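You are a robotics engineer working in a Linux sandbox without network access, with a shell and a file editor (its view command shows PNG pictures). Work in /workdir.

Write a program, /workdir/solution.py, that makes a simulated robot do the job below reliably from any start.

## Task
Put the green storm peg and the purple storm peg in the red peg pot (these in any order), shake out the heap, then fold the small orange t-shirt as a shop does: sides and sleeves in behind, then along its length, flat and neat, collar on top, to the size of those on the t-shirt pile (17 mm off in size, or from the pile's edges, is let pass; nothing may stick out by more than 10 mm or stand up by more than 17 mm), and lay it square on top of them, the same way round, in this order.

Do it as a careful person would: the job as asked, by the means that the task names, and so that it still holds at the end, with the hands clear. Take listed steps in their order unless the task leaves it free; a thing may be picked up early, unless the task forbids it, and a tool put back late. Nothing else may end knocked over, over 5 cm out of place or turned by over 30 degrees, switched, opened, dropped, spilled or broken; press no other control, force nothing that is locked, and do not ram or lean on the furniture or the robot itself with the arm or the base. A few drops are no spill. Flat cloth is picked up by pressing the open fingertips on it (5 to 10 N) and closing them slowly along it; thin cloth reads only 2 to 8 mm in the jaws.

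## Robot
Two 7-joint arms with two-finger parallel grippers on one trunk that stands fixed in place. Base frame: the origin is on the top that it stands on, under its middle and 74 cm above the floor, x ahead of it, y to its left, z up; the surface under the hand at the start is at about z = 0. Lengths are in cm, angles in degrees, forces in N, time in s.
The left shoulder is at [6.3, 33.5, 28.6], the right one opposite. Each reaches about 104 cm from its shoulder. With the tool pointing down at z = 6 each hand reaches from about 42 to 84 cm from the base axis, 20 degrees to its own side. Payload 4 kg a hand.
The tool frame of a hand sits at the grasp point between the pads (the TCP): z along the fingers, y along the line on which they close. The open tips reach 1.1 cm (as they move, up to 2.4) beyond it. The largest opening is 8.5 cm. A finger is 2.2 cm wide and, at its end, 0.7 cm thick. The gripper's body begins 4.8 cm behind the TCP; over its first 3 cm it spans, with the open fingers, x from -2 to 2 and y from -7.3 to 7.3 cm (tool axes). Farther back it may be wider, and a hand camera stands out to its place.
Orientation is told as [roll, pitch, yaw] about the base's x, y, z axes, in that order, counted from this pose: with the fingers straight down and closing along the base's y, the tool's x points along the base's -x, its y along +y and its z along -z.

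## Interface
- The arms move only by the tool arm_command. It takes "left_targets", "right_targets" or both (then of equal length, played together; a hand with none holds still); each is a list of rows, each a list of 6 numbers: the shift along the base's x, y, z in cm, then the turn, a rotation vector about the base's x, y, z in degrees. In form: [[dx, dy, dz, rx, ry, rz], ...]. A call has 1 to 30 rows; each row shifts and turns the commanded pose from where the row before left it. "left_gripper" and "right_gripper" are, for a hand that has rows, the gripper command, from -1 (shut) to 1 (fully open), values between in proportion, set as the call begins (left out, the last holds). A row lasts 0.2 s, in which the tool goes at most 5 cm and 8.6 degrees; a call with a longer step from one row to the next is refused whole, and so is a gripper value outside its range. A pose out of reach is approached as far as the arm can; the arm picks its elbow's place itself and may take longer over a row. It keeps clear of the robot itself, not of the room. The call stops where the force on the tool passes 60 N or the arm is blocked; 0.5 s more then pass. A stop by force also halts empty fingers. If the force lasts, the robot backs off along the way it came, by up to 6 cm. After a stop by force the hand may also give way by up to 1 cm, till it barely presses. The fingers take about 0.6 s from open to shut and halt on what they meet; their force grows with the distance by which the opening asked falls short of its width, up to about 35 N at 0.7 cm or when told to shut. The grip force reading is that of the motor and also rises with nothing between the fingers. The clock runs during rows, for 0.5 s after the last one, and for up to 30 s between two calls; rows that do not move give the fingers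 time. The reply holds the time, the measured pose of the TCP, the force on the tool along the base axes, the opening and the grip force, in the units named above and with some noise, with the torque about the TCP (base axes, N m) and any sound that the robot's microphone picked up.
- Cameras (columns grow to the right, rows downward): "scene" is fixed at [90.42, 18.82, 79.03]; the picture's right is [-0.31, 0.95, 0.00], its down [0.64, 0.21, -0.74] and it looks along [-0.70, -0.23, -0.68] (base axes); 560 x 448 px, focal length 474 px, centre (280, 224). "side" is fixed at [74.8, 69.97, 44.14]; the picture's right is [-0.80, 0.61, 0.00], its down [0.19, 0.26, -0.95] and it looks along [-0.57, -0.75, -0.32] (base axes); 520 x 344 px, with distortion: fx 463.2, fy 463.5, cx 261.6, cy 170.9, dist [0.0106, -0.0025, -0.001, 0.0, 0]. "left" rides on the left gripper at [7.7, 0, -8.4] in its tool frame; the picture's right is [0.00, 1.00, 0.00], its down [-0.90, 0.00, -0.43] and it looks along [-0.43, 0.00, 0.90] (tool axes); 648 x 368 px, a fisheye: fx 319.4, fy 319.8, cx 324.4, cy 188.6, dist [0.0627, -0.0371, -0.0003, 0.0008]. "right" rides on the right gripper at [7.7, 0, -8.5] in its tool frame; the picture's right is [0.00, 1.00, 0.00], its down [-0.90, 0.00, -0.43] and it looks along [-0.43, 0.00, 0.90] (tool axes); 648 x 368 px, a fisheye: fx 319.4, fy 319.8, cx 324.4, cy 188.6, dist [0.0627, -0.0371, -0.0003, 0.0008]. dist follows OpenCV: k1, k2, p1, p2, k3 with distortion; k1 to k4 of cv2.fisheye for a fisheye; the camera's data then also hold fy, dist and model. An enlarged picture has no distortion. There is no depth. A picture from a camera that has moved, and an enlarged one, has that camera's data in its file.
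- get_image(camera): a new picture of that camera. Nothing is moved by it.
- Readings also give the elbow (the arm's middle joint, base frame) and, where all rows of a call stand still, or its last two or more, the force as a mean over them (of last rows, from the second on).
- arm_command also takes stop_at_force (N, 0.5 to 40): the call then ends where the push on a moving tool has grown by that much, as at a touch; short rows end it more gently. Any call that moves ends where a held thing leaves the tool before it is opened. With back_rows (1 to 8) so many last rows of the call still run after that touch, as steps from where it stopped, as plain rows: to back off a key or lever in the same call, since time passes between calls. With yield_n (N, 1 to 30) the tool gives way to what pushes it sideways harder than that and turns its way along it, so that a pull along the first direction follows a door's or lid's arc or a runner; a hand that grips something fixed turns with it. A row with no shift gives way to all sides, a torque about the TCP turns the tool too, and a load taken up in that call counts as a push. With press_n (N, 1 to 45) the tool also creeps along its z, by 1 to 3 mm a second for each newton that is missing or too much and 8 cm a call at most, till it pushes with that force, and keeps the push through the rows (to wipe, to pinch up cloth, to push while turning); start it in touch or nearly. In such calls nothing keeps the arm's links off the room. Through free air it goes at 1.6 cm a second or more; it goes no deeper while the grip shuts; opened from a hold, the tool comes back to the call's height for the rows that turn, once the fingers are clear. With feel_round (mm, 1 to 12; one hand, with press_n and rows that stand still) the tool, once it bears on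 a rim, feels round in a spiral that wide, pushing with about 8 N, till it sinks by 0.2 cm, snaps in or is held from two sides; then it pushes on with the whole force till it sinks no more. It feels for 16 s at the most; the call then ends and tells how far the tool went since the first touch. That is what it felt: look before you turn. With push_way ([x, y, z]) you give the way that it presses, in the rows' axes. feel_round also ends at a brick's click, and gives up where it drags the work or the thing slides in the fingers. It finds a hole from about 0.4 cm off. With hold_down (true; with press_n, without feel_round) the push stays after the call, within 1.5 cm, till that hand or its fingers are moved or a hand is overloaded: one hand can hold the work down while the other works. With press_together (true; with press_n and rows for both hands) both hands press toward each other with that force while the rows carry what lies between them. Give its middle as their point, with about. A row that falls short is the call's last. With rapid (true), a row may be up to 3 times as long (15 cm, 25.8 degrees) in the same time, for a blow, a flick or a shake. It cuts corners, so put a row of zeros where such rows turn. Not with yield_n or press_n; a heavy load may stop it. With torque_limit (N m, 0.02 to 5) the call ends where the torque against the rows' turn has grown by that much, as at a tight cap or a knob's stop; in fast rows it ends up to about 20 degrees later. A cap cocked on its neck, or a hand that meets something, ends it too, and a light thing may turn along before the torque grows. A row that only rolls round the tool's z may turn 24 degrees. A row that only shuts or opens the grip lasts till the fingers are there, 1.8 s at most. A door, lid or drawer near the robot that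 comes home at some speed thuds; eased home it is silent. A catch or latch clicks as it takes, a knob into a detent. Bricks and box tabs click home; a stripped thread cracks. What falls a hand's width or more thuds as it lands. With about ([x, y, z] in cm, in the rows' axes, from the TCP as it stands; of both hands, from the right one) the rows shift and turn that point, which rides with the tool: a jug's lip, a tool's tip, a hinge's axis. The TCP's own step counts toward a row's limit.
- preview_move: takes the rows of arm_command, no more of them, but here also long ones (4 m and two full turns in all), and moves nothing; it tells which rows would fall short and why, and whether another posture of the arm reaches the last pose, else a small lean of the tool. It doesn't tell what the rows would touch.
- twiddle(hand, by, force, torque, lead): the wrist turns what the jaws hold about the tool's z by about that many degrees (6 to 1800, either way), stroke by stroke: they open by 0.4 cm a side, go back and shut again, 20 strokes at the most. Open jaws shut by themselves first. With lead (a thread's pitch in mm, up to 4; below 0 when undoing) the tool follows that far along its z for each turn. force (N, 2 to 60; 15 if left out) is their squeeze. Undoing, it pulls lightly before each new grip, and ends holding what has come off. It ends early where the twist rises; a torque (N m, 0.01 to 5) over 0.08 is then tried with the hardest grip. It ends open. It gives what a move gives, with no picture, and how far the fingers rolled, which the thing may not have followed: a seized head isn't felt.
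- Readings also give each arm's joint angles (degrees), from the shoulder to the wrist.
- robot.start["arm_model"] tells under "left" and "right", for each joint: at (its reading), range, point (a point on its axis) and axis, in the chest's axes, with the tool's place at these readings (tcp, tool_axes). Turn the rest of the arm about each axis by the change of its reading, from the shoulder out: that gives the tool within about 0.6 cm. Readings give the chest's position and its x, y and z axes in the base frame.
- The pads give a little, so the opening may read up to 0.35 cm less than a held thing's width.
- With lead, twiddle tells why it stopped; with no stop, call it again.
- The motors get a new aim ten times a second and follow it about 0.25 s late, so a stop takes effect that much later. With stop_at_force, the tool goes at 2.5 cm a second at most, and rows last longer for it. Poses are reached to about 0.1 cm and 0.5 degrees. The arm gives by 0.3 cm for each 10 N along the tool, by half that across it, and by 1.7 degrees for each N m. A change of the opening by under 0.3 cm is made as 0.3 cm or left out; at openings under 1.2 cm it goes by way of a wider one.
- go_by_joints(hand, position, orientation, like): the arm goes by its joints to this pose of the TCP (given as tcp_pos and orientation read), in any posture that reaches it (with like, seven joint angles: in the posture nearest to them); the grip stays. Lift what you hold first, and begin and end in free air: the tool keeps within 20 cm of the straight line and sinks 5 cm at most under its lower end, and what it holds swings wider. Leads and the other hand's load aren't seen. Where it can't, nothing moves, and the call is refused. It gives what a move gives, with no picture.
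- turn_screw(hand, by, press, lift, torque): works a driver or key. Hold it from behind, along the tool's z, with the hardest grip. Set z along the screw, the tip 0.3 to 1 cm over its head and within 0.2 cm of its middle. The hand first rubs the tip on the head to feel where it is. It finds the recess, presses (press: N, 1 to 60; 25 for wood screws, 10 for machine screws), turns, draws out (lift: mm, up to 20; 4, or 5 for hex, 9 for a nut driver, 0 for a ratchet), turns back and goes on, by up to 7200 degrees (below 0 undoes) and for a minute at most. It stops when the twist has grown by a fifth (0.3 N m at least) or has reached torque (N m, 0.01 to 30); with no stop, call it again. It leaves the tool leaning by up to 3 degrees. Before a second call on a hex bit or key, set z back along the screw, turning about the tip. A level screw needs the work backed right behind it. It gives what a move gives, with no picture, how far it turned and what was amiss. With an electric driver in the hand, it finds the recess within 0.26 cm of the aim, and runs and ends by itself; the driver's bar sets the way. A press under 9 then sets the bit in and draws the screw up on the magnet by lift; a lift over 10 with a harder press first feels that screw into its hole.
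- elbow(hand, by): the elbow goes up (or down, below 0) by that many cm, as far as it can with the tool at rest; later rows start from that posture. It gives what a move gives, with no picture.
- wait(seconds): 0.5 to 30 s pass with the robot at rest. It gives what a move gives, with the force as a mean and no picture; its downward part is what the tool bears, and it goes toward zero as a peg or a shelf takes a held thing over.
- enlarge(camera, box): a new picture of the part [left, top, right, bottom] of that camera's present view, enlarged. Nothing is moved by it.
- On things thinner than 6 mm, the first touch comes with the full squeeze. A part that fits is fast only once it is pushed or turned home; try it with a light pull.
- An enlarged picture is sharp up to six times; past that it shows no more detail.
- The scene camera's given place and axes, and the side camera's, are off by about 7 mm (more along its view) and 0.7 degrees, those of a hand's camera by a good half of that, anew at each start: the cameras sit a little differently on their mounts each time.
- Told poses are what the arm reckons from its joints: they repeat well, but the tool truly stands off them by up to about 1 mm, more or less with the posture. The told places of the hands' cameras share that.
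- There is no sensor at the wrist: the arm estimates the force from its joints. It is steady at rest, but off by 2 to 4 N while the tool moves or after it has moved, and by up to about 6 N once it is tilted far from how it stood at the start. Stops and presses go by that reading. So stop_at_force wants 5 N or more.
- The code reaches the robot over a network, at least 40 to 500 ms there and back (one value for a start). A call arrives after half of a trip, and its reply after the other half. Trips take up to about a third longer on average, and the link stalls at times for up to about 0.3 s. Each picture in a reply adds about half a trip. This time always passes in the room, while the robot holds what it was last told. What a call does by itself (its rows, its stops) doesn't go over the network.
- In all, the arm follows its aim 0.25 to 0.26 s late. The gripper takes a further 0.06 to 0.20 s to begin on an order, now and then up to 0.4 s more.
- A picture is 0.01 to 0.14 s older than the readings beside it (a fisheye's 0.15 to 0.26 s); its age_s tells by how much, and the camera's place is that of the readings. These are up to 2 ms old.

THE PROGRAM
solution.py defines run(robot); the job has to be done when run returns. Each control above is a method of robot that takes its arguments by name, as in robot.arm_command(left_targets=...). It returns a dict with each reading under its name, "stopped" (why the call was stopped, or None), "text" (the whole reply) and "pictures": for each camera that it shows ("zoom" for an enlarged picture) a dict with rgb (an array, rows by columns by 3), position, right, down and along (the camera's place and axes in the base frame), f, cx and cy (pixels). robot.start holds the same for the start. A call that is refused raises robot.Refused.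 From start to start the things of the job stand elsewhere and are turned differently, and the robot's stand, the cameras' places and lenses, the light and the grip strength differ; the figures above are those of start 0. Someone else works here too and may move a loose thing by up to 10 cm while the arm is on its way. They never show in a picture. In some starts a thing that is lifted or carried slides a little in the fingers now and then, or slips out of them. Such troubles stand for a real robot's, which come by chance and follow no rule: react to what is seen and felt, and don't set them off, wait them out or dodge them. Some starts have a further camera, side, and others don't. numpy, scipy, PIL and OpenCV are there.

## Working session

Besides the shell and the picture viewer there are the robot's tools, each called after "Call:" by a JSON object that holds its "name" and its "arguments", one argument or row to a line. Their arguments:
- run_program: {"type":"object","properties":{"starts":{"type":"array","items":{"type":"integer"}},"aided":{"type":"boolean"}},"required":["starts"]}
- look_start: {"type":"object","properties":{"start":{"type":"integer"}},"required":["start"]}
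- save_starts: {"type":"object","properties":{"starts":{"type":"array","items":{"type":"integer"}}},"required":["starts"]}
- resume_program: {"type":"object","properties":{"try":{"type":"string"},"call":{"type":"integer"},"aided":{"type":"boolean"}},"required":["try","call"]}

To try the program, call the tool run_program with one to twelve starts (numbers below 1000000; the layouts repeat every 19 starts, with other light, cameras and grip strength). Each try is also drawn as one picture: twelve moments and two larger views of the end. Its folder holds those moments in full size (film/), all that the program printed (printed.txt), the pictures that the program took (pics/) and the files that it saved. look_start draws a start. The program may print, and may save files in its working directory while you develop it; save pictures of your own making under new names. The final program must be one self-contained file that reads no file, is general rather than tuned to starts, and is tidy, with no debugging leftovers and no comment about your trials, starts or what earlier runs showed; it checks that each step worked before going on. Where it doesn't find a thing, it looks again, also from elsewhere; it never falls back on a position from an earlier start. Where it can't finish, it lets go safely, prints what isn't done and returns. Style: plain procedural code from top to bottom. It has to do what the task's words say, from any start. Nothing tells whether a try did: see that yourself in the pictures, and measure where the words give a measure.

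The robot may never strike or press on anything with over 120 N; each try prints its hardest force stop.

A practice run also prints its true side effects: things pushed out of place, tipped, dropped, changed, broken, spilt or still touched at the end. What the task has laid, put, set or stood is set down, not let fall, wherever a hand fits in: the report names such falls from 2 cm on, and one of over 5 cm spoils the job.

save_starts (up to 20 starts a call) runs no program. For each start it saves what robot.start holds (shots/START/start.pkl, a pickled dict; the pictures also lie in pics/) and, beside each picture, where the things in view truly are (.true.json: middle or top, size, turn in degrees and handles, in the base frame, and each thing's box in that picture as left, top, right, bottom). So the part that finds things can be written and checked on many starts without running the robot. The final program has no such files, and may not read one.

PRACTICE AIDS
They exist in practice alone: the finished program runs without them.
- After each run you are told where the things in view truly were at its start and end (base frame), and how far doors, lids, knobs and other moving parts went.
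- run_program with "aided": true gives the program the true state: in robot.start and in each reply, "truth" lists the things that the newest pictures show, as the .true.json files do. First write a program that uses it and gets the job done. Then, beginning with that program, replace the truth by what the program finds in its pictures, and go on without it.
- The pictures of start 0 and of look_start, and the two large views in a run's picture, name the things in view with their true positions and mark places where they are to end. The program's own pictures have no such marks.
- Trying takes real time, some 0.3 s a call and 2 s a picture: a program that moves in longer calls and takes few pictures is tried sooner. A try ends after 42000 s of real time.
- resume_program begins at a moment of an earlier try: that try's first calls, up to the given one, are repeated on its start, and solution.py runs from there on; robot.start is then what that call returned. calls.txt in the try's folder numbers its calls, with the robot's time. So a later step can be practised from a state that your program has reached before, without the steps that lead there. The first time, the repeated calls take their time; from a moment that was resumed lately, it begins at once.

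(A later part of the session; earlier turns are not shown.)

```bash
cd /workdir/dev; cat dbg.py r_all.py; cat sm.py lg.py vw.py fin.py
```

```text
import time, os, builtins, traceback
T0 = time.time()
START = int(os.getcwd().split("start")[-1].split("_")[0]) if "start" in os.getcwd() else 0
def print(*a):
    with open('log.txt', 'a') as f: builtins.print(*[np.round(x, 1) if isinstance(x, (float, complex, np.ndarray)) else x for x in a], file=f)
def truth(name):
    for t in readings.get("truth", []):
        if name in t["name"]: return t
class Logged:
    def __init__(s, r): s.r, s.start, s.Refused, s.n = r, r.start, r.Refused, 0
    def __getattr__(s, name):
        def call(**k):
            import inspect
            r = getattr(s.r, name)(**k); s.n += 1
            who = "/".join(f"{f.function}" for f in inspect.stack(0)[1:5][::-1] if f.function not in ("run", "<module>", "<listcomp>", "main"))
            if name in ("get_image", "enlarge"):
                if "truth" in r: readings["truth"] = r["truth"]
                t = truth("orange")
                print(s.n, who, k["camera"], *([] if not t else ["own", t["own_corners"], "neck", t["neck"], "open", t["lies_open"], "top", t["top_z"], {a: b for a, b in t.items() if a not in ("own_corners", "neck", "lies_open", "top_z", "name", "box", "centre", "corners")} or ""]))
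                return r
            note(r)
            odd = [l[:150] for l in r["text"].split("\n") if any(w in l for w in ("reach", "sound", "short", "meet"))]
            hs = [h for h in HANDS if h + "_targets" in k or k.get("hand") == h]
            print(s.n, who, "t", r["time_s"], "real", round(time.time() - T0), r["stopped"] or "", odd or "", *[
                f'{h[0].upper()}{np.round(pose_of(h), 1).tolist()} w{r[h + "_grip_width"]} F{np.round(r[h + "_wrist_force"]).astype(int).tolist()} q{np.round(r[h + "_joint angles"]).astype(int).tolist()}'.replace(", ", ",").replace(".0,", ",") for h in hs])
            return r
        return call
def snap(robot, point, size=70, z=2):
    cam = robot.start["pictures"]["scene"]
    d = np.array([point.real, point.imag, z]) - cam["position"]
    u, v = cam["cx"] + cam["f"] * (d @ cam["right"]) / (d @ cam["along"]), cam["cy"] + cam["f"] * (d @ cam["down"]) / (d @ cam["along"])
    r = size / 2 * cam["f"] / (d @ cam["along"])
    H, W = cam["rgb"].shape[:2]
    with suppress(robot.Refused):
        robot.enlarge(camera="scene", box=[int(max(0, u - r)), int(max(0, v - r * .7)), int(min(W, u + r)), int(min(H, v + r * .7))])
_release, _look = release, look
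def release(robot, hands, *a):
    snap(robot, 35 + 1j * np.mean([pose_of(h)[1] for h in hands]), 60)
    _release(robot, hands, *a)
def look(robot, y):
    cam = _look(robot, y)
    snap(robot, 35 + 1j * y, 60)
    return cam


BASE = dict(attempts=3, rounds=3, low=14, slacks=(2.5, 0), wipe=0, hem=3, hands=2, deep=1.5, bite=5, force=7, lean=0)
V = dict(BASE, **[dict(rounds=2, hands=1, lean=30),
                  dict(rounds=3, wipe=3),
                  dict(rounds=4, hands=1, wipe=3, bite=7, deep=2, force=12, slacks=(2.5, 0.7)),
                  dict(rounds=2, bite=7, deep=2, force=12, slacks=(2.5, -0.7)),
                  dict(rounds=3, hands=1, lean=45, bite=6, force=10, wipe=2),
                  dict(rounds=4, bite=6, lean=20, force=10, wipe=2)][START // 19 % 6])


def finish(robot, border, origin, heading):
    origin, heading = fold_sides(robot, border, origin, heading)
    fold_hem(robot, origin, heading)
    take_stock(robot, ("pile",))
    bundle = find_bundle(look(robot, origin.imag), 1.2, heading)
    print("folded", bundle[0], np.angle(bundle[1], deg=True), *bundle[2:], "pile", table["pile"][0], np.angle(table["pile"][1], deg=True), *table["pile"][2:])
    snap(robot, bundle[0], 34)
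    lay_on_pile(robot, *bundle)
    inspect(robot)


def inspect(robot):
    pile, collar = table["pile"][:2]
    move(robot, {h: [raised(pose_of(h), 15)] for h in HANDS if pose_of(h)[2] < 25})
    glance(robot, {"right": pose(36 - 10j, 40, 180), "left": pose(pile + 8j, 38, 90)})
    b = find_bundle(picture(robot, "left"), PILE_TOP + 1.2, collar)
    print("on pile: off", (b[0] - pile) / collar, "turn", np.angle(b[1] / collar, deg=True), "size", *b[2:])
    snap(robot, pile, 40, 8)
    glance(robot, {"right": pose(pile - 24j, 7, 270, 60j)})
    picture(robot, "right")


def run(robot):
    robot = Logged(robot)
    note(robot.start)
    print(V)
    survey(robot)
    print("left out", pot_pegs(robot))
    find_room(robot)
    print("STATE", repr(table), repr({h: m.round(3).tolist() for h, m in mounts.items()}))
    try:
        finish(robot, *spread(robot))
    except Setback as trouble:
        print("SETBACK", trouble)
        put_back(robot)
"""summary of a run's log: notes, setbacks, stops"""
import sys,re,glob
for d in sys.argv[1:]:
  for f in sorted(glob.glob(f'/workdir/runs/{d}*/log.txt')):
    print('####',f.split('/')[-2]); last=''; on=False
    for l in open(f):
        l=l.rstrip()
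        if l.startswith('left out'): on=True
        if re.match(r'\d+ ',l):
            last=l.split()[0]
            if on and ('reach' in l or ('stopped' in l and 'shake_out/move' not in l)): print('  !',re.sub(r' F\[[^]]*\]| real \d+','',l)[:330])
        elif not l.startswith(("{'edge","  ")): print(last,l[:200])
import sys,re
d,lo,hi=sys.argv[1],int(sys.argv[2]),int(sys.argv[3]); n=0
for l in open(f'/workdir/runs/{d}/log.txt'):
    m=re.match(r'(\d+) ',l)
    if m: n=int(m[1])
    if lo<=n<=hi and '/snap ' not in l and 'glance' not in l:
        l=re.sub(r' real \d+| t [\d.]+','',l.rstrip()); l=re.sub(r'stopped in.*?(got|one)\b','STOP',l); l=re.sub(r'^(\d+) (\w+/)*(\w+/\w+)',r'\1 \3',l)
        if len(sys.argv)<5: l=re.sub(r' q\[[^]]*\]','',l)
        print(re.sub(' +',' ',l).replace(', ',',')[:240])
"""vw.py run_start pattern [cols scale] : montage of a run's pictures whose log line matches; hand pictures are redrawn from above"""
import sys,re,glob,json,os
from _b import *
from mont import mont
from t7 import load
def pics(d):
    d='/workdir/runs/'+d
    fs=sorted(f for f in glob.glob(d+'/pics/*.png') if not os.path.basename(f).startswith('000'))
    ls=[l for l in open(d+'/log.txt') if re.match(r'\d+ \S*\s(left|right|scene|side)\b',l)]
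    assert len(fs)==len(ls),(len(fs),len(ls))
    return [(int(l.split()[0]),l,f) for l,f in zip(ls,fs)]
def above(f,z=0.3,y=(-28,44),x=(6,64)):
    v=from_above(load(f),z)
    v=v[int((x[0]+4)*PX):int((x[1]+4)*PX),int((y[0]+62)*PX):int((y[1]+62)*PX)]
    return np.ascontiguousarray(v[::-1,::-1,::-1])
if __name__=='__main__':
    cols,scale=int(sys.argv[1]),float(sys.argv[2]); ims=[];labels=[]
    for spec in sys.argv[3:]:
        d,pat,*rng=spec.split(':'); lo,hi=map(int,rng[0].split('-')) if rng else (0,9999)
        for d in sorted(os.path.basename(p) for p in glob.glob('/workdir/runs/'+d)):
          for n,l,f in pics(d):
            if lo<=n<=hi and re.search(pat,l):
                if 'zoom' in f or 'scene' in f:
                    im=cv2.imread(f); im=cv2.resize(im,(int(im.shape[1]*290/im.shape[0]*scale),int(290*scale)),interpolation=cv2.INTER_AREA)
                else: im=cv2.resize(above(f),None,fx=scale,fy=scale)
                ims.append(im); labels.append(f'{d[9:]}:{n}')
    mont(ims,'/workdir/v/a.png',cols,1,labels)
"""final views: from above in the pile's frame, and the low side view"""
import sys,re,glob,os
from _b import *
from mont import mont
from t7 import load
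from vw import pics
ims=[];labels=[]
for spec in sys.argv[2:]:
  for d in sorted(os.path.basename(p) for p in glob.glob('/workdir/runs/'+spec)):
    txt=open('/workdir/runs/'+d+'/log.txt').read()
    m=re.findall(r'pile \(([-\d.+j]+)\) ([-\d.]+)',txt)
    if not m: continue
    pile,head=complex(m[-1][0]),turn(float(m[-1][1]))
    for n,l,f in pics(d):
        if 'inspect/picture' not in l: continue
        cam=load(f)
        if ' left' in l[:40]:
            g=(np.arange(320)-160)/10; P=pile+head*(-g[:,None]-1j*g[None,:])
            im=np.ascontiguousarray(cv2.remap(cam['rgb'],*project(cam,P,7.8),cv2.INTER_CUBIC)[...,::-1])
            cv2.rectangle(im,(160-94,160-114),(160+94,160+114),(255,255,255),1)
        else: im=np.ascontiguousarray(cam['rgb'][:320,114:534,::-1])
        ims.append(im); labels.append(f'{d[:3]}_{d[9:]}:{n} '+' '.join(re.findall(r'top [\d.]+',l)))
mont(ims,'/workdir/v/a.png',int(sys.argv[1]),1,labels)
```

```bash
cd /workdir/dev; ls ../runs; python3 fin.py 4 '010*'; cat f2.py mont.py t7.py; python3 sm.py 010 | head -150
```

```text
002_start0
003_start0
003_start13
003_start2
003_start5
004_start0
004_start1
004_start10
004_start11
004_start15
004_start18
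004_start2
004_start3
004_start5
004_start6
004_start7
004_start9
005_start0
005_start1
005_start2
005_start3
005_start7
005_start9
006_start0
006_start10
006_start13
006_start15
006_start4
006_start6
007_start0
007_start10
007_start13
007_start15
007_start4
007_start6
008_start0
008_start10
008_start13
008_start15
008_start4
008_start6
009_start104
009_start34
009_start38
009_start6
009_start70
009_start94
010_start103
010_start112
010_start115
010_start123
010_start21
010_start30
010_start41
010_start50
010_start62
010_start71
010_start83
010_start92
from fake import *
sys.path.insert(0,'/workdir'); import solution as S
from solution import *
if os.path.exists('log.txt'): os.remove('log.txt')
S.snap=lambda *a:0
def poly(p):
    m=np.zeros(GRID.shape,np.uint8); q=(p-CORNER)*PX
    cv2.fillPoly(m,[np.int32(np.c_[q.imag,q.real])],1); return m>0
for edge,left,right,pile,head in ((52.5,38.5,-12,34.5+49.5j,188),(58,26.2,-21.5,40.5+37.3j,189),(55,36,-18,35.2+49.3j,159),(53,30,-27,32.6+43.3j,203)):
    r=Fake(6,lambda c:load('../runs/004_start6/pics/'+('006_right' if c=='right' else '007_left')+'.png'))
    r.get_image0=r.get_image; r.get_image=lambda camera: r.get_image0('left' if camera=='scene' else camera)
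    R=Logged(r); S.note(r.start)
    S.table.update(edge=edge,left=left,right=right,mid=(left+right)/2,pile=(pile,turn(head),22.5,18.7),pot=25+1j*(right-7)); mid=S.table['mid']
    S.V.update(hands=1+(edge>54),lean=30,wipe=3)
    S.print('#########',edge,mid)
    S.swing_to(R,"left", pose(40 + 35j, 38, 150)); S.swing_to(R,"right", pose(40 - 25j, 38, 210))
    heap=abs(GRID-32-1j*mid)<10
    S.find_cloth=lambda cam,z=0: poly(edge-17+1j*mid+np.array([5j,4,-5j,-4]))
    look(R,mid); shake_out(R,'right',heap,lambda p:p.real,3)
    h=turn(-38.6); o=edge-33.5+1j*(mid-22)-h*sided(SLEEVE_TOP,-1)
    look(R,mid); lay_out(R,poly(o+h*SHIRT))
    look(R,lane()); pull_straight(R,poly(home()+8+SHIRT))
    o=home().real+1j*lane()*(lane()<3)
    shapes=[poly(o+SHIRT.real+1j*np.maximum(SHIRT.imag,-9.4)),poly(o+SHIRT.real+1j*np.clip(SHIRT.imag,-9.4,9.4)),poly(o+np.array([9.4j,-9.4j,-23-9.4j,-23+9.4j])),poly(pile+turn(head)*(11.5+np.array([9.4j,-9.4j,-23-9.4j,-23+9.4j])))]
    S.find_cloth=lambda cam,z=0: shapes.pop(0)
    S.take_stock=lambda *a:0
    look(R,lane()); finish(R,home()+SHIRT,home(),1+0j)
    put_back(R)
    S.print('time',r.t)
import sys, cv2, numpy as np, os
def mont(files, out, cols=3, scale=1.0, labels=None):
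    ims=[]
    for i,f in enumerate(files):
        im=cv2.imread(f) if isinstance(f,str) else f.copy()
        if scale!=1: im=cv2.resize(im,None,fx=scale,fy=scale,interpolation=cv2.INTER_AREA if scale<1 else cv2.INTER_CUBIC)
        t=labels[i] if labels else (os.path.basename(f)[:-4] if isinstance(f,str) else '')
        cv2.putText(im,t,(4,14),0,.45,(0,0,0),3); cv2.putText(im,t,(4,14),0,.45,(255,255,255),1)
        ims.append(im)
    rows=[]
    for i in range(0,len(ims),cols):
        r=ims[i:i+cols]; h=max(a.shape[0] for a in r)
        rows.append(np.hstack([np.pad(a,((0,h-a.shape[0]),(0,2),(0,0))) for a in r]))
    w=max(r.shape[1] for r in rows)
    cv2.imwrite(out,np.vstack([np.pad(r,((0,2),(0,w-r.shape[1]),(0,0))) for r in rows]))
if __name__=='__main__':
    mont(sys.argv[3:],'/workdir/v/a.png',int(sys.argv[1]),float(sys.argv[2]))
from _b import *
import json
def load(f):
    c=json.load(open(f[:-4]+'.json'))
    c={k:(np.array(v) if isinstance(v,list) else v) for k,v in c.items()}
    c['rgb']=cv2.imread(f)[:,:,::-1].copy()
    return c
if __name__=='__main__':
    for n in ('080','115'):
        cam=load(f'../runs/007_start4/pics/{n}_right.png')
        pot=find_pot(cam,abs(GRID-(22-31j))<16)
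        hsv=cv2.cvtColor(from_above(cam,3),cv2.COLOR_RGB2HSV)[abs(GRID-pot)<4.6]
        print(pot,np.histogram(hsv[:,0],np.arange(0,185,5))[0])
#### 010_start103
 {'attempts': 3, 'rounds': 4, 'low': 14, 'slacks': (2.5, 0), 'wipe': 2, 'hem': 3, 'hands': 2, 'deep': 1.5, 'bite': 6, 'force': 10, 'lean': 20}
55 left out []
59 STATE {'edge': np.float64(53.3), 'green': ((39.17954635620117-26.909183502197266j), np.complex128(-0.04163068777275665+0.9991330671314844j), 6.660887718200684), 'purple': ((33.0377311706543-26.5233287
99 span 52.6 39.4
107 neck (39-3.5j) -36.2 9.4
107 left tip 56 k 44 (47.2+16.1j) 169.5 [ 79.5 115. ]
107 right tip 56 k 44 (22.7-16.2j) 114.4 [204.4 245. ]
126 fit (54.9+5.6j) 0.2 area 1453.1 miss [0.3 0.8 1.4 1.6]
126 bites (-15.2+21.3j) (-41.5+14.4j) [9.456572341918946, 9.456572341918946]
139 fit (54.8+0.4j) 1.2 miss [0.2 0.3 0.4 0.6]
139 side -1 [10.6 10.3  9.6  9.4  8.9  8.8  8.7]
139 bites (-15.2+21.1j) (-42.1+15.4j) [ 8.9 10.6]
149 side 1 [10.   9.9  9.9 10.2 10.3 10.3 10.3]
149 side -1 [10.   9.9  9.3  9.   8.6  8.2  7.9]
149 strip [10.  10.4] [9.6 7.9] top -0.2 (-43.1+7.8j) (-42.4-5.3j)
162 folded (44.2+0.6j) 0.0 22.6 20.5 pile (30.5+53.2j) -146.9 22.7 18.9
179 on pile: off (-1.8-0.3j) turn -2.4 size 22.8 18.9
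#### 010_start112
 {'attempts': 3, 'rounds': 4, 'low': 14, 'slacks': (2.5, 0), 'wipe': 2, 'hem': 3, 'hands': 2, 'deep': 1.5, 'bite': 6, 'force': 10, 'lean': 20}
63 left out []
67 STATE {'edge': np.float64(53.1), 'green': ((40.45923614501953-25.3043270111084j), np.complex128(-0.2039542812400209+0.9789804140859338j), 6.820229530334473), 'purple': ((34.400001525878906-25.89999961
107 span 53.7 41.3
114 neck (34.2-3.4j) -44.0 6.6
114 left tip 60 k 44 (39.8+15.6j) -158.8 [111.2 115. ]
114 right tip 46 k 41 (17.3-12.9j) 91.6 [181.6 245. ]
132 fit (54.7+3.7j) 1.0 area 1395.6 miss [0.4 1.1 4.2 4.8]
132 neck (53.7+3.2j) 2.4 6.0
132 left tip 56 k 44 (45.6+21.7j) -139.2 [130.8 115. ]
132 right tip 46 k 41 (48.7-15.4j) 155.8 [245.8 245. ]
150 fit (55.2+4.1j) 0.2 area 1497.8 miss [0.5 1.  1.4 2. ]
150 bites (-15.2+20.9j) (-42+15.5j) [9.425204086303712, 9.425204086303712]
163 fit (55+0.4j) 1.8 miss [0.2 0.3 0.5 0.7]
163 side -1 [11.7 10.4 10.   9.6  9.1  8.6  8.5]
163 bites (-15.1+21.4j) (-42.6+14.5j) [ 8.4 10.7]
172 side 1 [ 8.7  8.9  9.   9.4 10.  10.  10.1]
172 side -1 [11.1 10.1  9.6  9.3  8.7  8.2  7.8]
172 strip [ 9.  10.3] [10.1  7.7] top -0.7 (-43.2+7.7j) (-42.6-5.1j)
185 folded (42.7-0.5j) -2.3 21.8 20.6 pile (29.1+47.1j) 174.0 22.7 19.0
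202 on pile: off (1.3-3.2j) turn 6.6 size 23.1 16.9
#### 010_start115
 {'attempts': 3, 'rounds': 2, 'low': 14, 'slacks': (2.5, 0), 'wipe': 0, 'hem': 3, 'hands': 1, 'deep': 1.5, 'bite': 5, 'force': 7, 'lean': 30}
54 left out []
58 STATE {'edge': np.float64(58.1), 'green': ((43.647056579589844-23.788236618041992j), np.complex128(-0.24253617356650023+0.9701423630126254j), 6.596967697143555), 'purple': ((37.70000076293945-24j), np
82 span 50.9 36.6
89 neck (22.5+7j) -178.0 21.2
89 SETBACK the shirt's neck does not show
123 span 51.9 39.8
130 neck (43.2-8.2j) -32.9 5.5
130 left tip 58 k 44 (47.5+11.9j) -179.0 [ 91. 115.]
130 right tip 59 k 39 (29.2-19.9j) 138.2 [228.2 245. ]
148 fit (57.6+4.1j) -2.4 area 1196.6 miss [0.6 2.8 7.6 9.3]
148 neck (52.2+13.8j) -5.1 19.6
148 SETBACK the shirt's neck does not show
182 span 48.3 38.0
190 neck (51.1+7.5j) 5.4 22.0
190 SETBACK the shirt's neck does not show
192 SETBACK the shirt would not lie flat
  ! 194 put_back/release/release/move t 370.9  ['right hand out of reach, approached as far as the arm can: row 10 (row 10: joint 6 at its end (1 is at the shoulder); short by 0.6 cm and 8.0 degrees)'] L[32.1,7.3,72.6,180,35.8,-21.2] w3.55 q[46,0,-17,31,22,110,-48] R[36,-30.6,64.3,180.2,23.3,1.9] w3.48 q[-20,-4,-19,43,-4,117,-1]
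#### 010_start123
 {'attempts': 3, 'rounds': 2, 'low': 14, 'slacks': (2.5, 0), 'wipe': 0, 'hem': 3, 'hands': 1, 'deep': 1.5, 'bite': 5, 'force': 7, 'lean': 30}
54 left out []
58 STATE {'edge': np.float64(53.1), 'green': ((41.400001525878906-28.299999237060547j), np.complex128(6.123233995736766e-17+1j), 6.600000381469727), 'purple': ((35.505882263183594-27.376474380493164j), n
82 span 49.3 36.3
89 neck (32.5+25.6j) 28.4 19.1
89 SETBACK the shirt's neck does not show
123 span 45.8 37.2
130 neck (15.1-5.8j) -175.0 19.3
130 SETBACK the shirt's neck does not show
164 span 46.4 35.6
171 neck (27.5+29.8j) 63.5 18.2
171 SETBACK the shirt's neck does not show
173 SETBACK the shirt would not lie flat
  ! 175 put_back/release/release/move t 334.2  ['left hand out of reach, approached as far as the arm can: row 9 (row 9: joint 6 at its end (1 is at the shoulder); short by 1.0 cm and 7.0 degrees)'] L[27.1,8.2,68.9,180,28,-16.3] w3.56 q[-47,-10,-71,32,-13,118,-36] R[36,-29.9,62.1,180.1,24.6,2.6] w3.48 q[-70,-14,-39,53,-25,114,15]
#### 010_start21
 {'attempts': 3, 'rounds': 3, 'low': 14, 'slacks': (2.5, 0), 'wipe': 3, 'hem': 3, 'hands': 2, 'deep': 1.5, 'bite': 5, 'force': 7, 'lean': 0}
41 the green peg is not in the jaws
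83 left out []
87 STATE {'edge': np.float64(53.1), 'green': ((38.5-26.299999237060547j), np.complex128(6.123233995736766e-17+1j), 6.600000381469727), 'purple': ((33.37000274658203-26.59000015258789j), np.complex128(0.3
119 span 51.2 40.5
126 neck (38.2-2.7j) -38.7 10.9
126 left tip 57 k 44 (45.5+16.9j) 173.1 [ 83.1 115. ]
126 right tip 57 k 44 (20.4-14j) 108.7 [198.7 245. ]
145 fit (54.6+5.8j) -0.6 area 1448.3 miss [0.2 0.5 1.1 1.4]
145 bites (-15+21j) (-41.5+14.4j) [9.288043785095216, 9.288043785095216]
158 fit (54.5-0j) 0.2 miss [0.2 0.3 0.5 0.7]
158 side -1 [10.1  9.4  8.4  8.4  8.6  8.4  7.9]
158 bites (-15.1+21.2j) (-41.5+15j) [ 9.5 10.7]
167 side 1 [10.1 10.2 10.2 10.2 10.4 10.4 10.5]
167 side -1 [9.2 8.5 7.5 7.6 7.6 7.6 7.1]
167 strip [10.2 10.5] [8.2 7. ] top -0.6 (-43.3+7.9j) (-42.4-4.4j)
181 folded (43.3+0.5j) 0.0 21.6 19.6 pile (35.7+49.1j) 160.6 22.6 18.5
197 on pile: off (1.1-3.1j) turn 19.7 size 23.4 16.4
#### 010_start30
 {'attempts': 3, 'rounds': 3, 'low': 14, 'slacks': (2.5, 0), 'wipe': 3, 'hem': 3, 'hands': 2, 'deep': 1.5, 'bite': 5, 'force': 7, 'lean': 0}
54 left out []
58 STATE {'edge': np.float64(57.9), 'green': ((43.055389404296875-24.443077087402344j), np.complex128(-0.12403517816433181+0.9922778212666765j), 6.5986480712890625), 'purple': ((36.900001525878906-24.600
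90 span 48.1 41.3
98 neck (41.9-4.1j) -38.9 5.9
98 left tip 58 k 44 (49.7+15.1j) 172.6 [ 82.6 115. ]
98 right tip 51 k 44 (25.7-16.9j) 143.9 [233.9 245. ]
116 fit (57+7.2j) -0.4 area 1348.0 miss [0.6 1.6 2.6 3.2]
116 neck (53.8+7.8j) -6.0 12.3
116 left tip 52 k 44 (49.4+28j) -155.1 [114.9 115. ]
116 right tip 53 k 44 (50.4-12.8j) 171.0 [261. 245.]
134 fit (57.6+6.8j) -0.0 area 1440.9 miss [0.5 0.7 0.9 1.6]
134 bites (-14.8+20.6j) (-41.4+14.8j) [9.3555477142334, 9.3555477142334]
148 fit (57.6+0.8j) 1.1 miss [0.3 0.4 0.4 0.5]
148 side -1 [11.  10.3  9.3  8.7  8.2  7.6  7.7]
148 bites (-15+21.1j) (-41.4+14.4j) [ 8.8 10.8]
157 side 1 [ 9.8  9.9 10.2 10.4 10.5 10.5 10.5]
157 side -1 [9.8 9.2 8.4 8.  7.5 6.8 7.1]
157 strip [10.  10.7] [8.9 6.5] top -0.7 (-42.5+8.1j) (-41.8-3.9j)
170 folded (45.4+1.2j) -1.0 21.2 19.6 pile (36+43.1j) 176.7 22.6 18.7
186 on pile: off (1.5-2.2j) turn 2.5 size 22.2 16.1
#### 010_start41
 {'attempts': 3, 'rounds': 4, 'low': 14, 'slacks': (2.5, 0.7), 'wipe': 3, 'hem': 3, 'hands': 1, 'deep': 2, 'bite': 7, 'force': 12, 'lean': 0}
125 left out ['green']
129 STATE {'edge': np.float64(52.9), 'purple': ((35.87556076049805-27.94841194152832j), np.complex128(0.3363363936202219+0.9417419128012425j), 6.820902347564697), 'pile': ((28.219280242919922+47.869468688
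  ! 147 spread/shake_out/carry/move t 213.7  ['left hand out of reach, approached as far as the arm can: row 17 (row 17: joint 1, 6 at its end (1 is at the shoulder); short by 0.6 cm and 0.0 degree'] L[36,41.1,22.2,180,0.3,-34.9] w0.16 q[-176,-52,-88,104,-48,118,98] R[27.9,-2.4,36,179.6,14,0.1] w8.52 q[-52,-28,-78,90,-21,83,-28]
  ! 153 spread/shake_out/carry/move t 225.9  ['right hand out of reach, approached as far as the arm can: row 14 (row 14: the arm would meet the other arm; short by 1.1 cm and 2.0 degrees)'] L[34.1,51.7,35.9,180.2,-0.1,-0.0] w8.52 q[-151,-28,-78,88,-28,97,71] R[35.9,26.6,57.5,180,2.1,44.0] w0.24 q[-111,-33,-115,32,-72,95,-45]
  ! 154 spread/shake_out/carry/move t 226.8  ['right hand out of reach, approached as far as the arm can: row 1 (row 1: the arm would meet the other arm; short by 11.5 cm and 4.0 degrees)'] R[35.9,26.6,57.5,179.9,2.2,43.9] w0.24 q[-111,-33,-115,33,-72,95,-45]
  ! 155 spread/shake_out/carry/move t 227.8  ['right hand out of reach, approached as far as the arm can: row 1 (row 1: the arm would meet the other arm; short by 3.2 cm and 2.0 degrees)'] L[34.1,51.6,35.9,180.2,-0.1,-0.0] w8.52 q[-151,-28,-78,88,-28,97,71] R[35.9,26.6,57.5,179.9,2.2,43.9] w0.24 q[-111,-33,-115,33,-72,95,-45]
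159 missed left
162 missed left
162 SETBACK a pinch missed the cloth
  ! 176 spread/shake_out/carry/move t 276.6  ['left hand out of reach, approached as far as the arm can: row 17 (row 17: joint 1, 6 at its end (1 is at the shoulder); short by 0.7 cm and 0.0 degree'] L[35.9,41,22.3,180.2,0.2,-35.0] w0.6 q[-175,-52,-89,104,-48,117,98] R[27.8,-2.4,36,179.9,13.8,-0.1] w8.52 q[-85,-5,-143,90,9,79,-60]
  ! 182 spread/shake_out/carry/move t 290.5  ['right hand out of reach, approached as far as the arm can: row 14 (row 14: the arm would meet the other arm; short by 3.7 cm and 6.0 degrees)'] L[34,51.7,35.9,180.1,-0.1,0.1] w8.52 q[-152,-30,-76,88,-30,99,74] R[36,23.8,56.4,179.7,0.8,39.4] w0.36 q[-121,-29,-147,31,-48,94,-49]
  ! 183 spread/shake_out/carry/move t 291.5  ['right hand out of reach, approached as far as the arm can: row 1 (row 1: the arm would meet the other arm; short by 11.1 cm and 1.0 degrees)'] R[35.9,23.8,56.4,179.7,0.8,39.4] w0.36 q[-121,-29,-147,31,-48,94,-49]
  ! 192 spread/shake_out/carry/move t 320.4  ['left hand out of reach, approached as far as the arm can: row 17 (row 17: joint 1, 6 at its end (1 is at the shoulder); short by 0.7 cm and 0.0 degree'] L[36,41,22.3,180,-0,-35.0] w0.28 q[-175,-52,-88,104,-48,118,98] R[28,-2.3,36.1,180.1,13.9,-0.4] w8.52 q[-93,-4,-152,90,10,79,-60]
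198 span 51.7 40.2
206 neck (38.5+22.8j) 42.6 5.5
206 left tip 53 k 44 (20.2+32.5j) -116.9 [153.1 115. ]
206 right tip 57 k 44 (47.1+3.8j) -167.2 [282.8 245. ]
224 SETBACK the shirt lies on its back
258 span 53.1 41.7
265 neck (34+20.9j) 44.5 10.3
265 left tip 47 k 42 (17.1+31.1j) -91.0 [179. 115.]
265 right tip 57 k 44 (43.8+2.1j) -165.8 [284.2 245. ]
283 fit (54.9+9.1j) 1.6 area 1415.1 miss [0.4 0.7 3.8 4.5]
283 neck (53.6+10j) 1.7 6.3
283 left tip 45 k 40 (47.5+27.8j) -147.4 [122.6 115. ]
283 right tip 57 k 44 (48-10.3j) 147.2 [237.2 245. ]
301 fit (55.2+9.1j) 1.2 area 1430.2 miss [0.4 0.9 3.6 4.5]
301 neck (53.8+9.4j) 1.1 7.4
301 left tip 46 k 41 (47.6+27.8j) -146.7 [123.3 115. ]
301 right tip 56 k 44 (47.9-10.7j) 146.2 [236.2 245. ]
319 fit (55.1+9.1j) 1.6 area 1440.4 miss [0.5 0.9 3.3 4.3]
319 SETBACK the shirt would not lie flat
#### 010_start50
```

View /workdir/v/a.png

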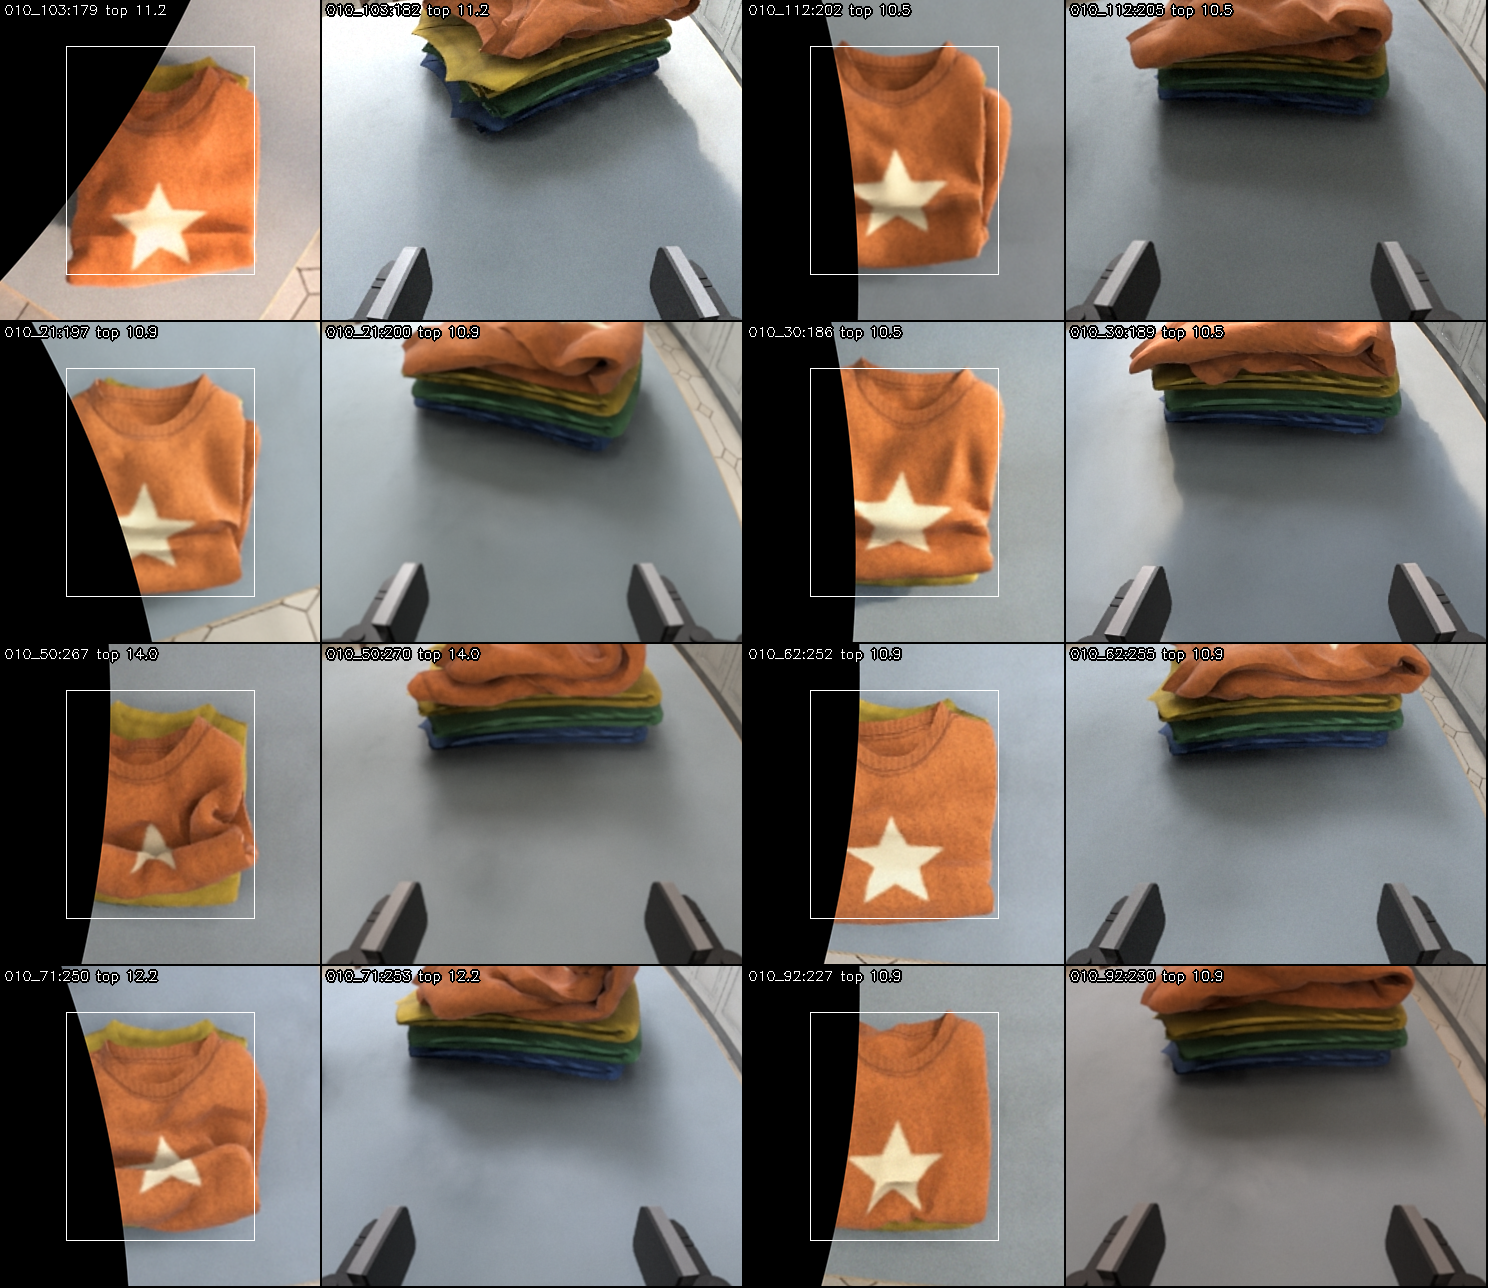

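View /workdir/start0/pics/000_scene.png

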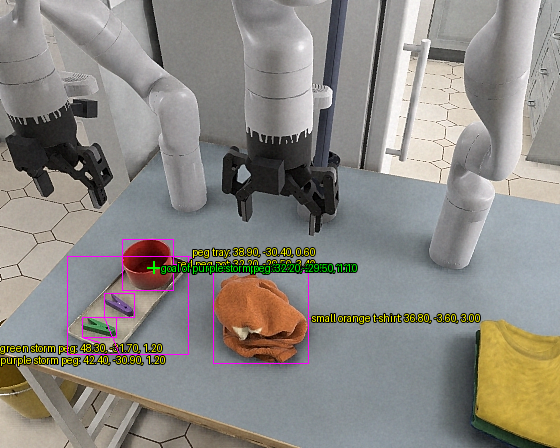

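```bash
cd /workdir; ls shots | head -30; cat shots/3/pics/000_scene.true.json; echo; cat runs/010_start92/printed.txt | tail -30; ls runs/010_start92; cd dev; python3 lg.py 010_start92 180 232
```

```text
0
1
10
11
12
13
14
15
16
17
18
2
3
4
5
6
7
8
9
{"time_s": 0.0, "things": [{"name": "green storm peg", "centre": [41.9, -29.6, 1.2], "size": [7.0, 2.1, 1.6], "yaw": -98.0, "tilt": 0, "foot_top_z": [0.4, 2.0], "box": [101, 286, 129, 308]}, {"name": "red peg pot", "centre": [26.1, -25.6, 3.4], "size": [10.2, 10.2, 6.0], "yaw": 166.0, "tilt": 0, "foot_top_z": [0.4, 6.4], "box": [145, 224, 192, 271]}, {"name": "purple storm peg", "centre": [36.1, -28.1, 1.2], "size": [7.0, 2.1, 1.6], "yaw": -112.0, "tilt": 0, "foot_top_z": [0.4, 2.0], "box": [124, 269, 148, 293]}, {"name": "small orange t-shirt", "centre": [29.2, 3.1, 3.0], "corners": [[29.1, -7.7, 1.1], [40.6, 7.2, 0.8], [31.0, 12.7, 0.3], [20.4, 1.8, 0.9]], "top_z": 9.8, "own_corners": [[30.0, -3.9, 0.2], [29.4, 1.6, 0.1], [39.4, 6.8, 0.1], [21.7, -2.8, 0.1]], "lies_open": 0.2, "neck": [31.9, 11.8, 0.4], "box": [232, 261, 319, 351]}, {"name": "peg tray", "centre": [32.7, -27.3, 0.6], "size": [12.0, 26.0, 1.1], "yaw": 76.0, "tilt": 0, "foot_top_z": [0.0, 1.1], "box": [88, 242, 206, 322]}]}
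calls.txt
film
film.png
log.txt
pics
printed.txt
solution.py
180 carry/move L[12.8,1.9,1.3,180.1,-0,0.1] w0.32 F[0,0,0] R[40.1,4.9,1.2,180.1,-0.2,-0.2] w0.24 F[0,-2,2]
182 release/move L[12.8,6,13.3,180.1,-0.2,-0.1] w3.01 F[0,1,-1] R[40.2,8.9,13.2,180.1,-0.2,-0.2] w2.96 F[1,-1,-1]
183 come_down/move L[17.8,4.3,0.7,172.4,0.1,-0.1] w2.0 F[0,0,1] R[45.9,-0.7,0.7,180.1,-0.3,0.2] w1.95 F[-1,0,0]
184 come_down/grip L[17.9,4.3,0.5,172.3,0.2,-0.2] w2.0 F[1,0,6] R[45.9,-0.6,0.5,180.1,-0.2,0.3] w1.95 F[-2,-2,7]
185 drag/move L[17.9,-1,0.4,172.4,0.2,-0.1] w2.08 F[-1,2,5] R[46,-5.8,0.4,180.2,-0,0.6] w1.95 F[0,2,8]
186 drag/move L[17.9,-1,12.2,172.4,0.3,-0.2] w2.0 F[-1,1,0] R[45.8,-6.1,12,180.2,-0.1,0.2] w1.95 F[0,-1,-1]
188 look/picture left own [[12.0,-0.1,1.9],[11.4,14.5,0.2],[43.9,24.6,0.8],[42.9,-1.0,3.2]] neck [53.0,0.5,0.2] open 0.7 top 3.3
fit (54.5+0.1j) 0.7 miss [0.3 0.5 0.7 1. ]
side -1 [9.7 9.2 8.8 8.7 8.4 8. 7.7]
bites (-15.1+21.3j) (-41+14.1j) [ 9.4 10.8]
190 come_down/move L[39.2,21.2,0.8,180.7,0.1,0.2] w3.04 F[-1,0,0] R[13.3,13.7,0.9,180.6,0.1,-0.3] w2.96 F[-1,-1,0]
191 come_down/grip L[39.2,21.2,0.3,180.6,0.2,0.2] w3.04 F[-2,1,9] R[13.3,13.8,0.2,180.6,0.1,-0.4] w3.01 F[0,-2,6]
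192 pinch/grip L[39.3,21.2,0.3,180.5,0.5,0.4] w0.32 F[0,0,7] R[13.3,13.8,0.3,180.7,0.1,-0.2] w0.19 F[2,-2,7]
193 carry/move L[39.3,0.1,1.3,180.5,-0.3,-0.0] w0.32 F[-2,1,0] R[13.4,7,1.3,180.7,-0.3,0.1] w0.19 F[-2,-2,1]
195 release/move L[39.4,-4,13.3,180.5,-0.2,-0.1] w3.01 F[-1,1,1] R[13.5,3,13.3,180.6,-0.2,0.2] w3.01 F[0,-1,0]
197 look/picture left own [[11.7,0.7,1.8],[11.5,7.2,1.5],[40.2,3.7,3.3],[42.6,-0.6,2.7]] neck [52.6,0.8,0.2] open 0.5 top 3.5
side 1 [10.5 10.2 10.4 10.7 11.2 11.4 11.5]
side -1 [9.2 8.9 8.4 8.3 7.8 7.3 6.8]
strip [10.5 11.6] [8.8 7. ] top -0.5 (-41.7+9j) (-42.9-4.4j)
199 come_down/move L[12.6,8.6,1,250.6,-0.3,0.9] w4.08 F[0,1,1] R[11.7,-4.9,1,110.8,-0,0.1] w3.97 F[0,-2,0]
200 come_down/grip L[12.6,8.6,0.5,250.6,-0.2,0.8] w4.08 F[0,0,1] R[11.7,-4.9,0.5,110.8,-0.1,0.2] w3.97 F[0,-2,3]
201 pinch/grip L[12.7,8.5,0.5,250.6,-0.2,1.0] w0.4 F[1,0,8] R[11.8,-4.7,0.5,110.4,-0,0.4] w0.4 F[0,0,6]
202 carry/move L[48.3,7.6,2.3,250.7,-0.1,-0.1] w0.4 F[1,-2,1] R[49.4,-6,2.3,110.5,-0,-0.2] w0.4 F[0,0,2]
204 release/move L[52.2,7.6,14.3,250.7,-0.1,-0.1] w3.01 F[0,0,0] R[53.5,-6.1,14.1,110.5,-0,-0.2] w3.01 F[-1,-2,0]
207 take_stock/picture left own [[55.4,-0.6,-0.2],[54.6,7.6,-0.7],[40.3,3.9,2.6],[42.2,-0.5,2.5]] neck [51.8,0.8,0.2] open 0.3 top 4.0
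208 take_stock/picture right own [[55.4,-0.6,-0.2],[54.6,7.6,-0.7],[40.3,3.9,2.6],[42.2,-0.5,2.5]] neck [51.8,0.8,0.2] open 0.3 top 4.0
210 look/picture left own [[55.4,-0.6,-0.2],[54.6,7.6,-0.7],[40.3,3.9,2.6],[42.2,-0.5,2.5]] neck [51.8,0.8,0.2] open 0.3 top 4.0
folded (44.5+0.8j) 1.2 22.2 19.8 pile (34.7+50.9j) -173.8 22.3 18.6
213 come_down/move L[34.9,0.6,1.7,91.4,-0.3,0.3] w6.05 F[0,0,2]
214 come_down/grip L[34.9,0.6,0.6,91.4,-0.2,0.3] w6.05 F[-1,1,3]
215 pinch/grip L[35.1,0.4,0.9,91.5,0.3,-0.2] w0.67 F[1,2,10]
216 carry/move L[48.2,1,31.8,91.1,-0.4,0.4] w0.61 F[0,1,-1]
218 carry/move L[21.9,49.5,27.1,96,-0.2,-0.3] w0.61 F[0,2,-2]
220 carry/move L[29.8,50.3,21.4,96.3,-22.3,-2.1] w0.61 F[-1,0,2]
222 carry/move L[41.6,51.6,7.8,96.3,-44.8,-4.9] w0.61 F[-2,0,3]
224 release/move L[43.6,51.9,19.9,96.3,-40.1,-2.7] w6.05 F[-1,2,3]
225 inspect/move L[43.7,51.8,34.7,96.5,-22.3,6.3] w6.05 F[0,1,1]
227 inspect/picture left own [[25.4,46.8,6.9],[24.6,54.8,7.1],[36.0,53.4,6.9],[34.5,49.4,8.6]] neck [23.9,49.7,6.7] open 0.2 top 10.9
on pile: off (0.4-2.3j) turn -6.2 size 22.6 14.8
230 inspect/picture right own [[25.4,46.8,6.9],[24.6,54.8,7.1],[36.0,53.4,6.9],[34.5,49.4,8.6]] neck [23.9,49.7,6.7] open 0.2 top 10.9
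```

```bash
cd /workdir/dev; python3 vw.py 4 1.3 '010_start92:snap:165-232'
```

```text
(no output)
```

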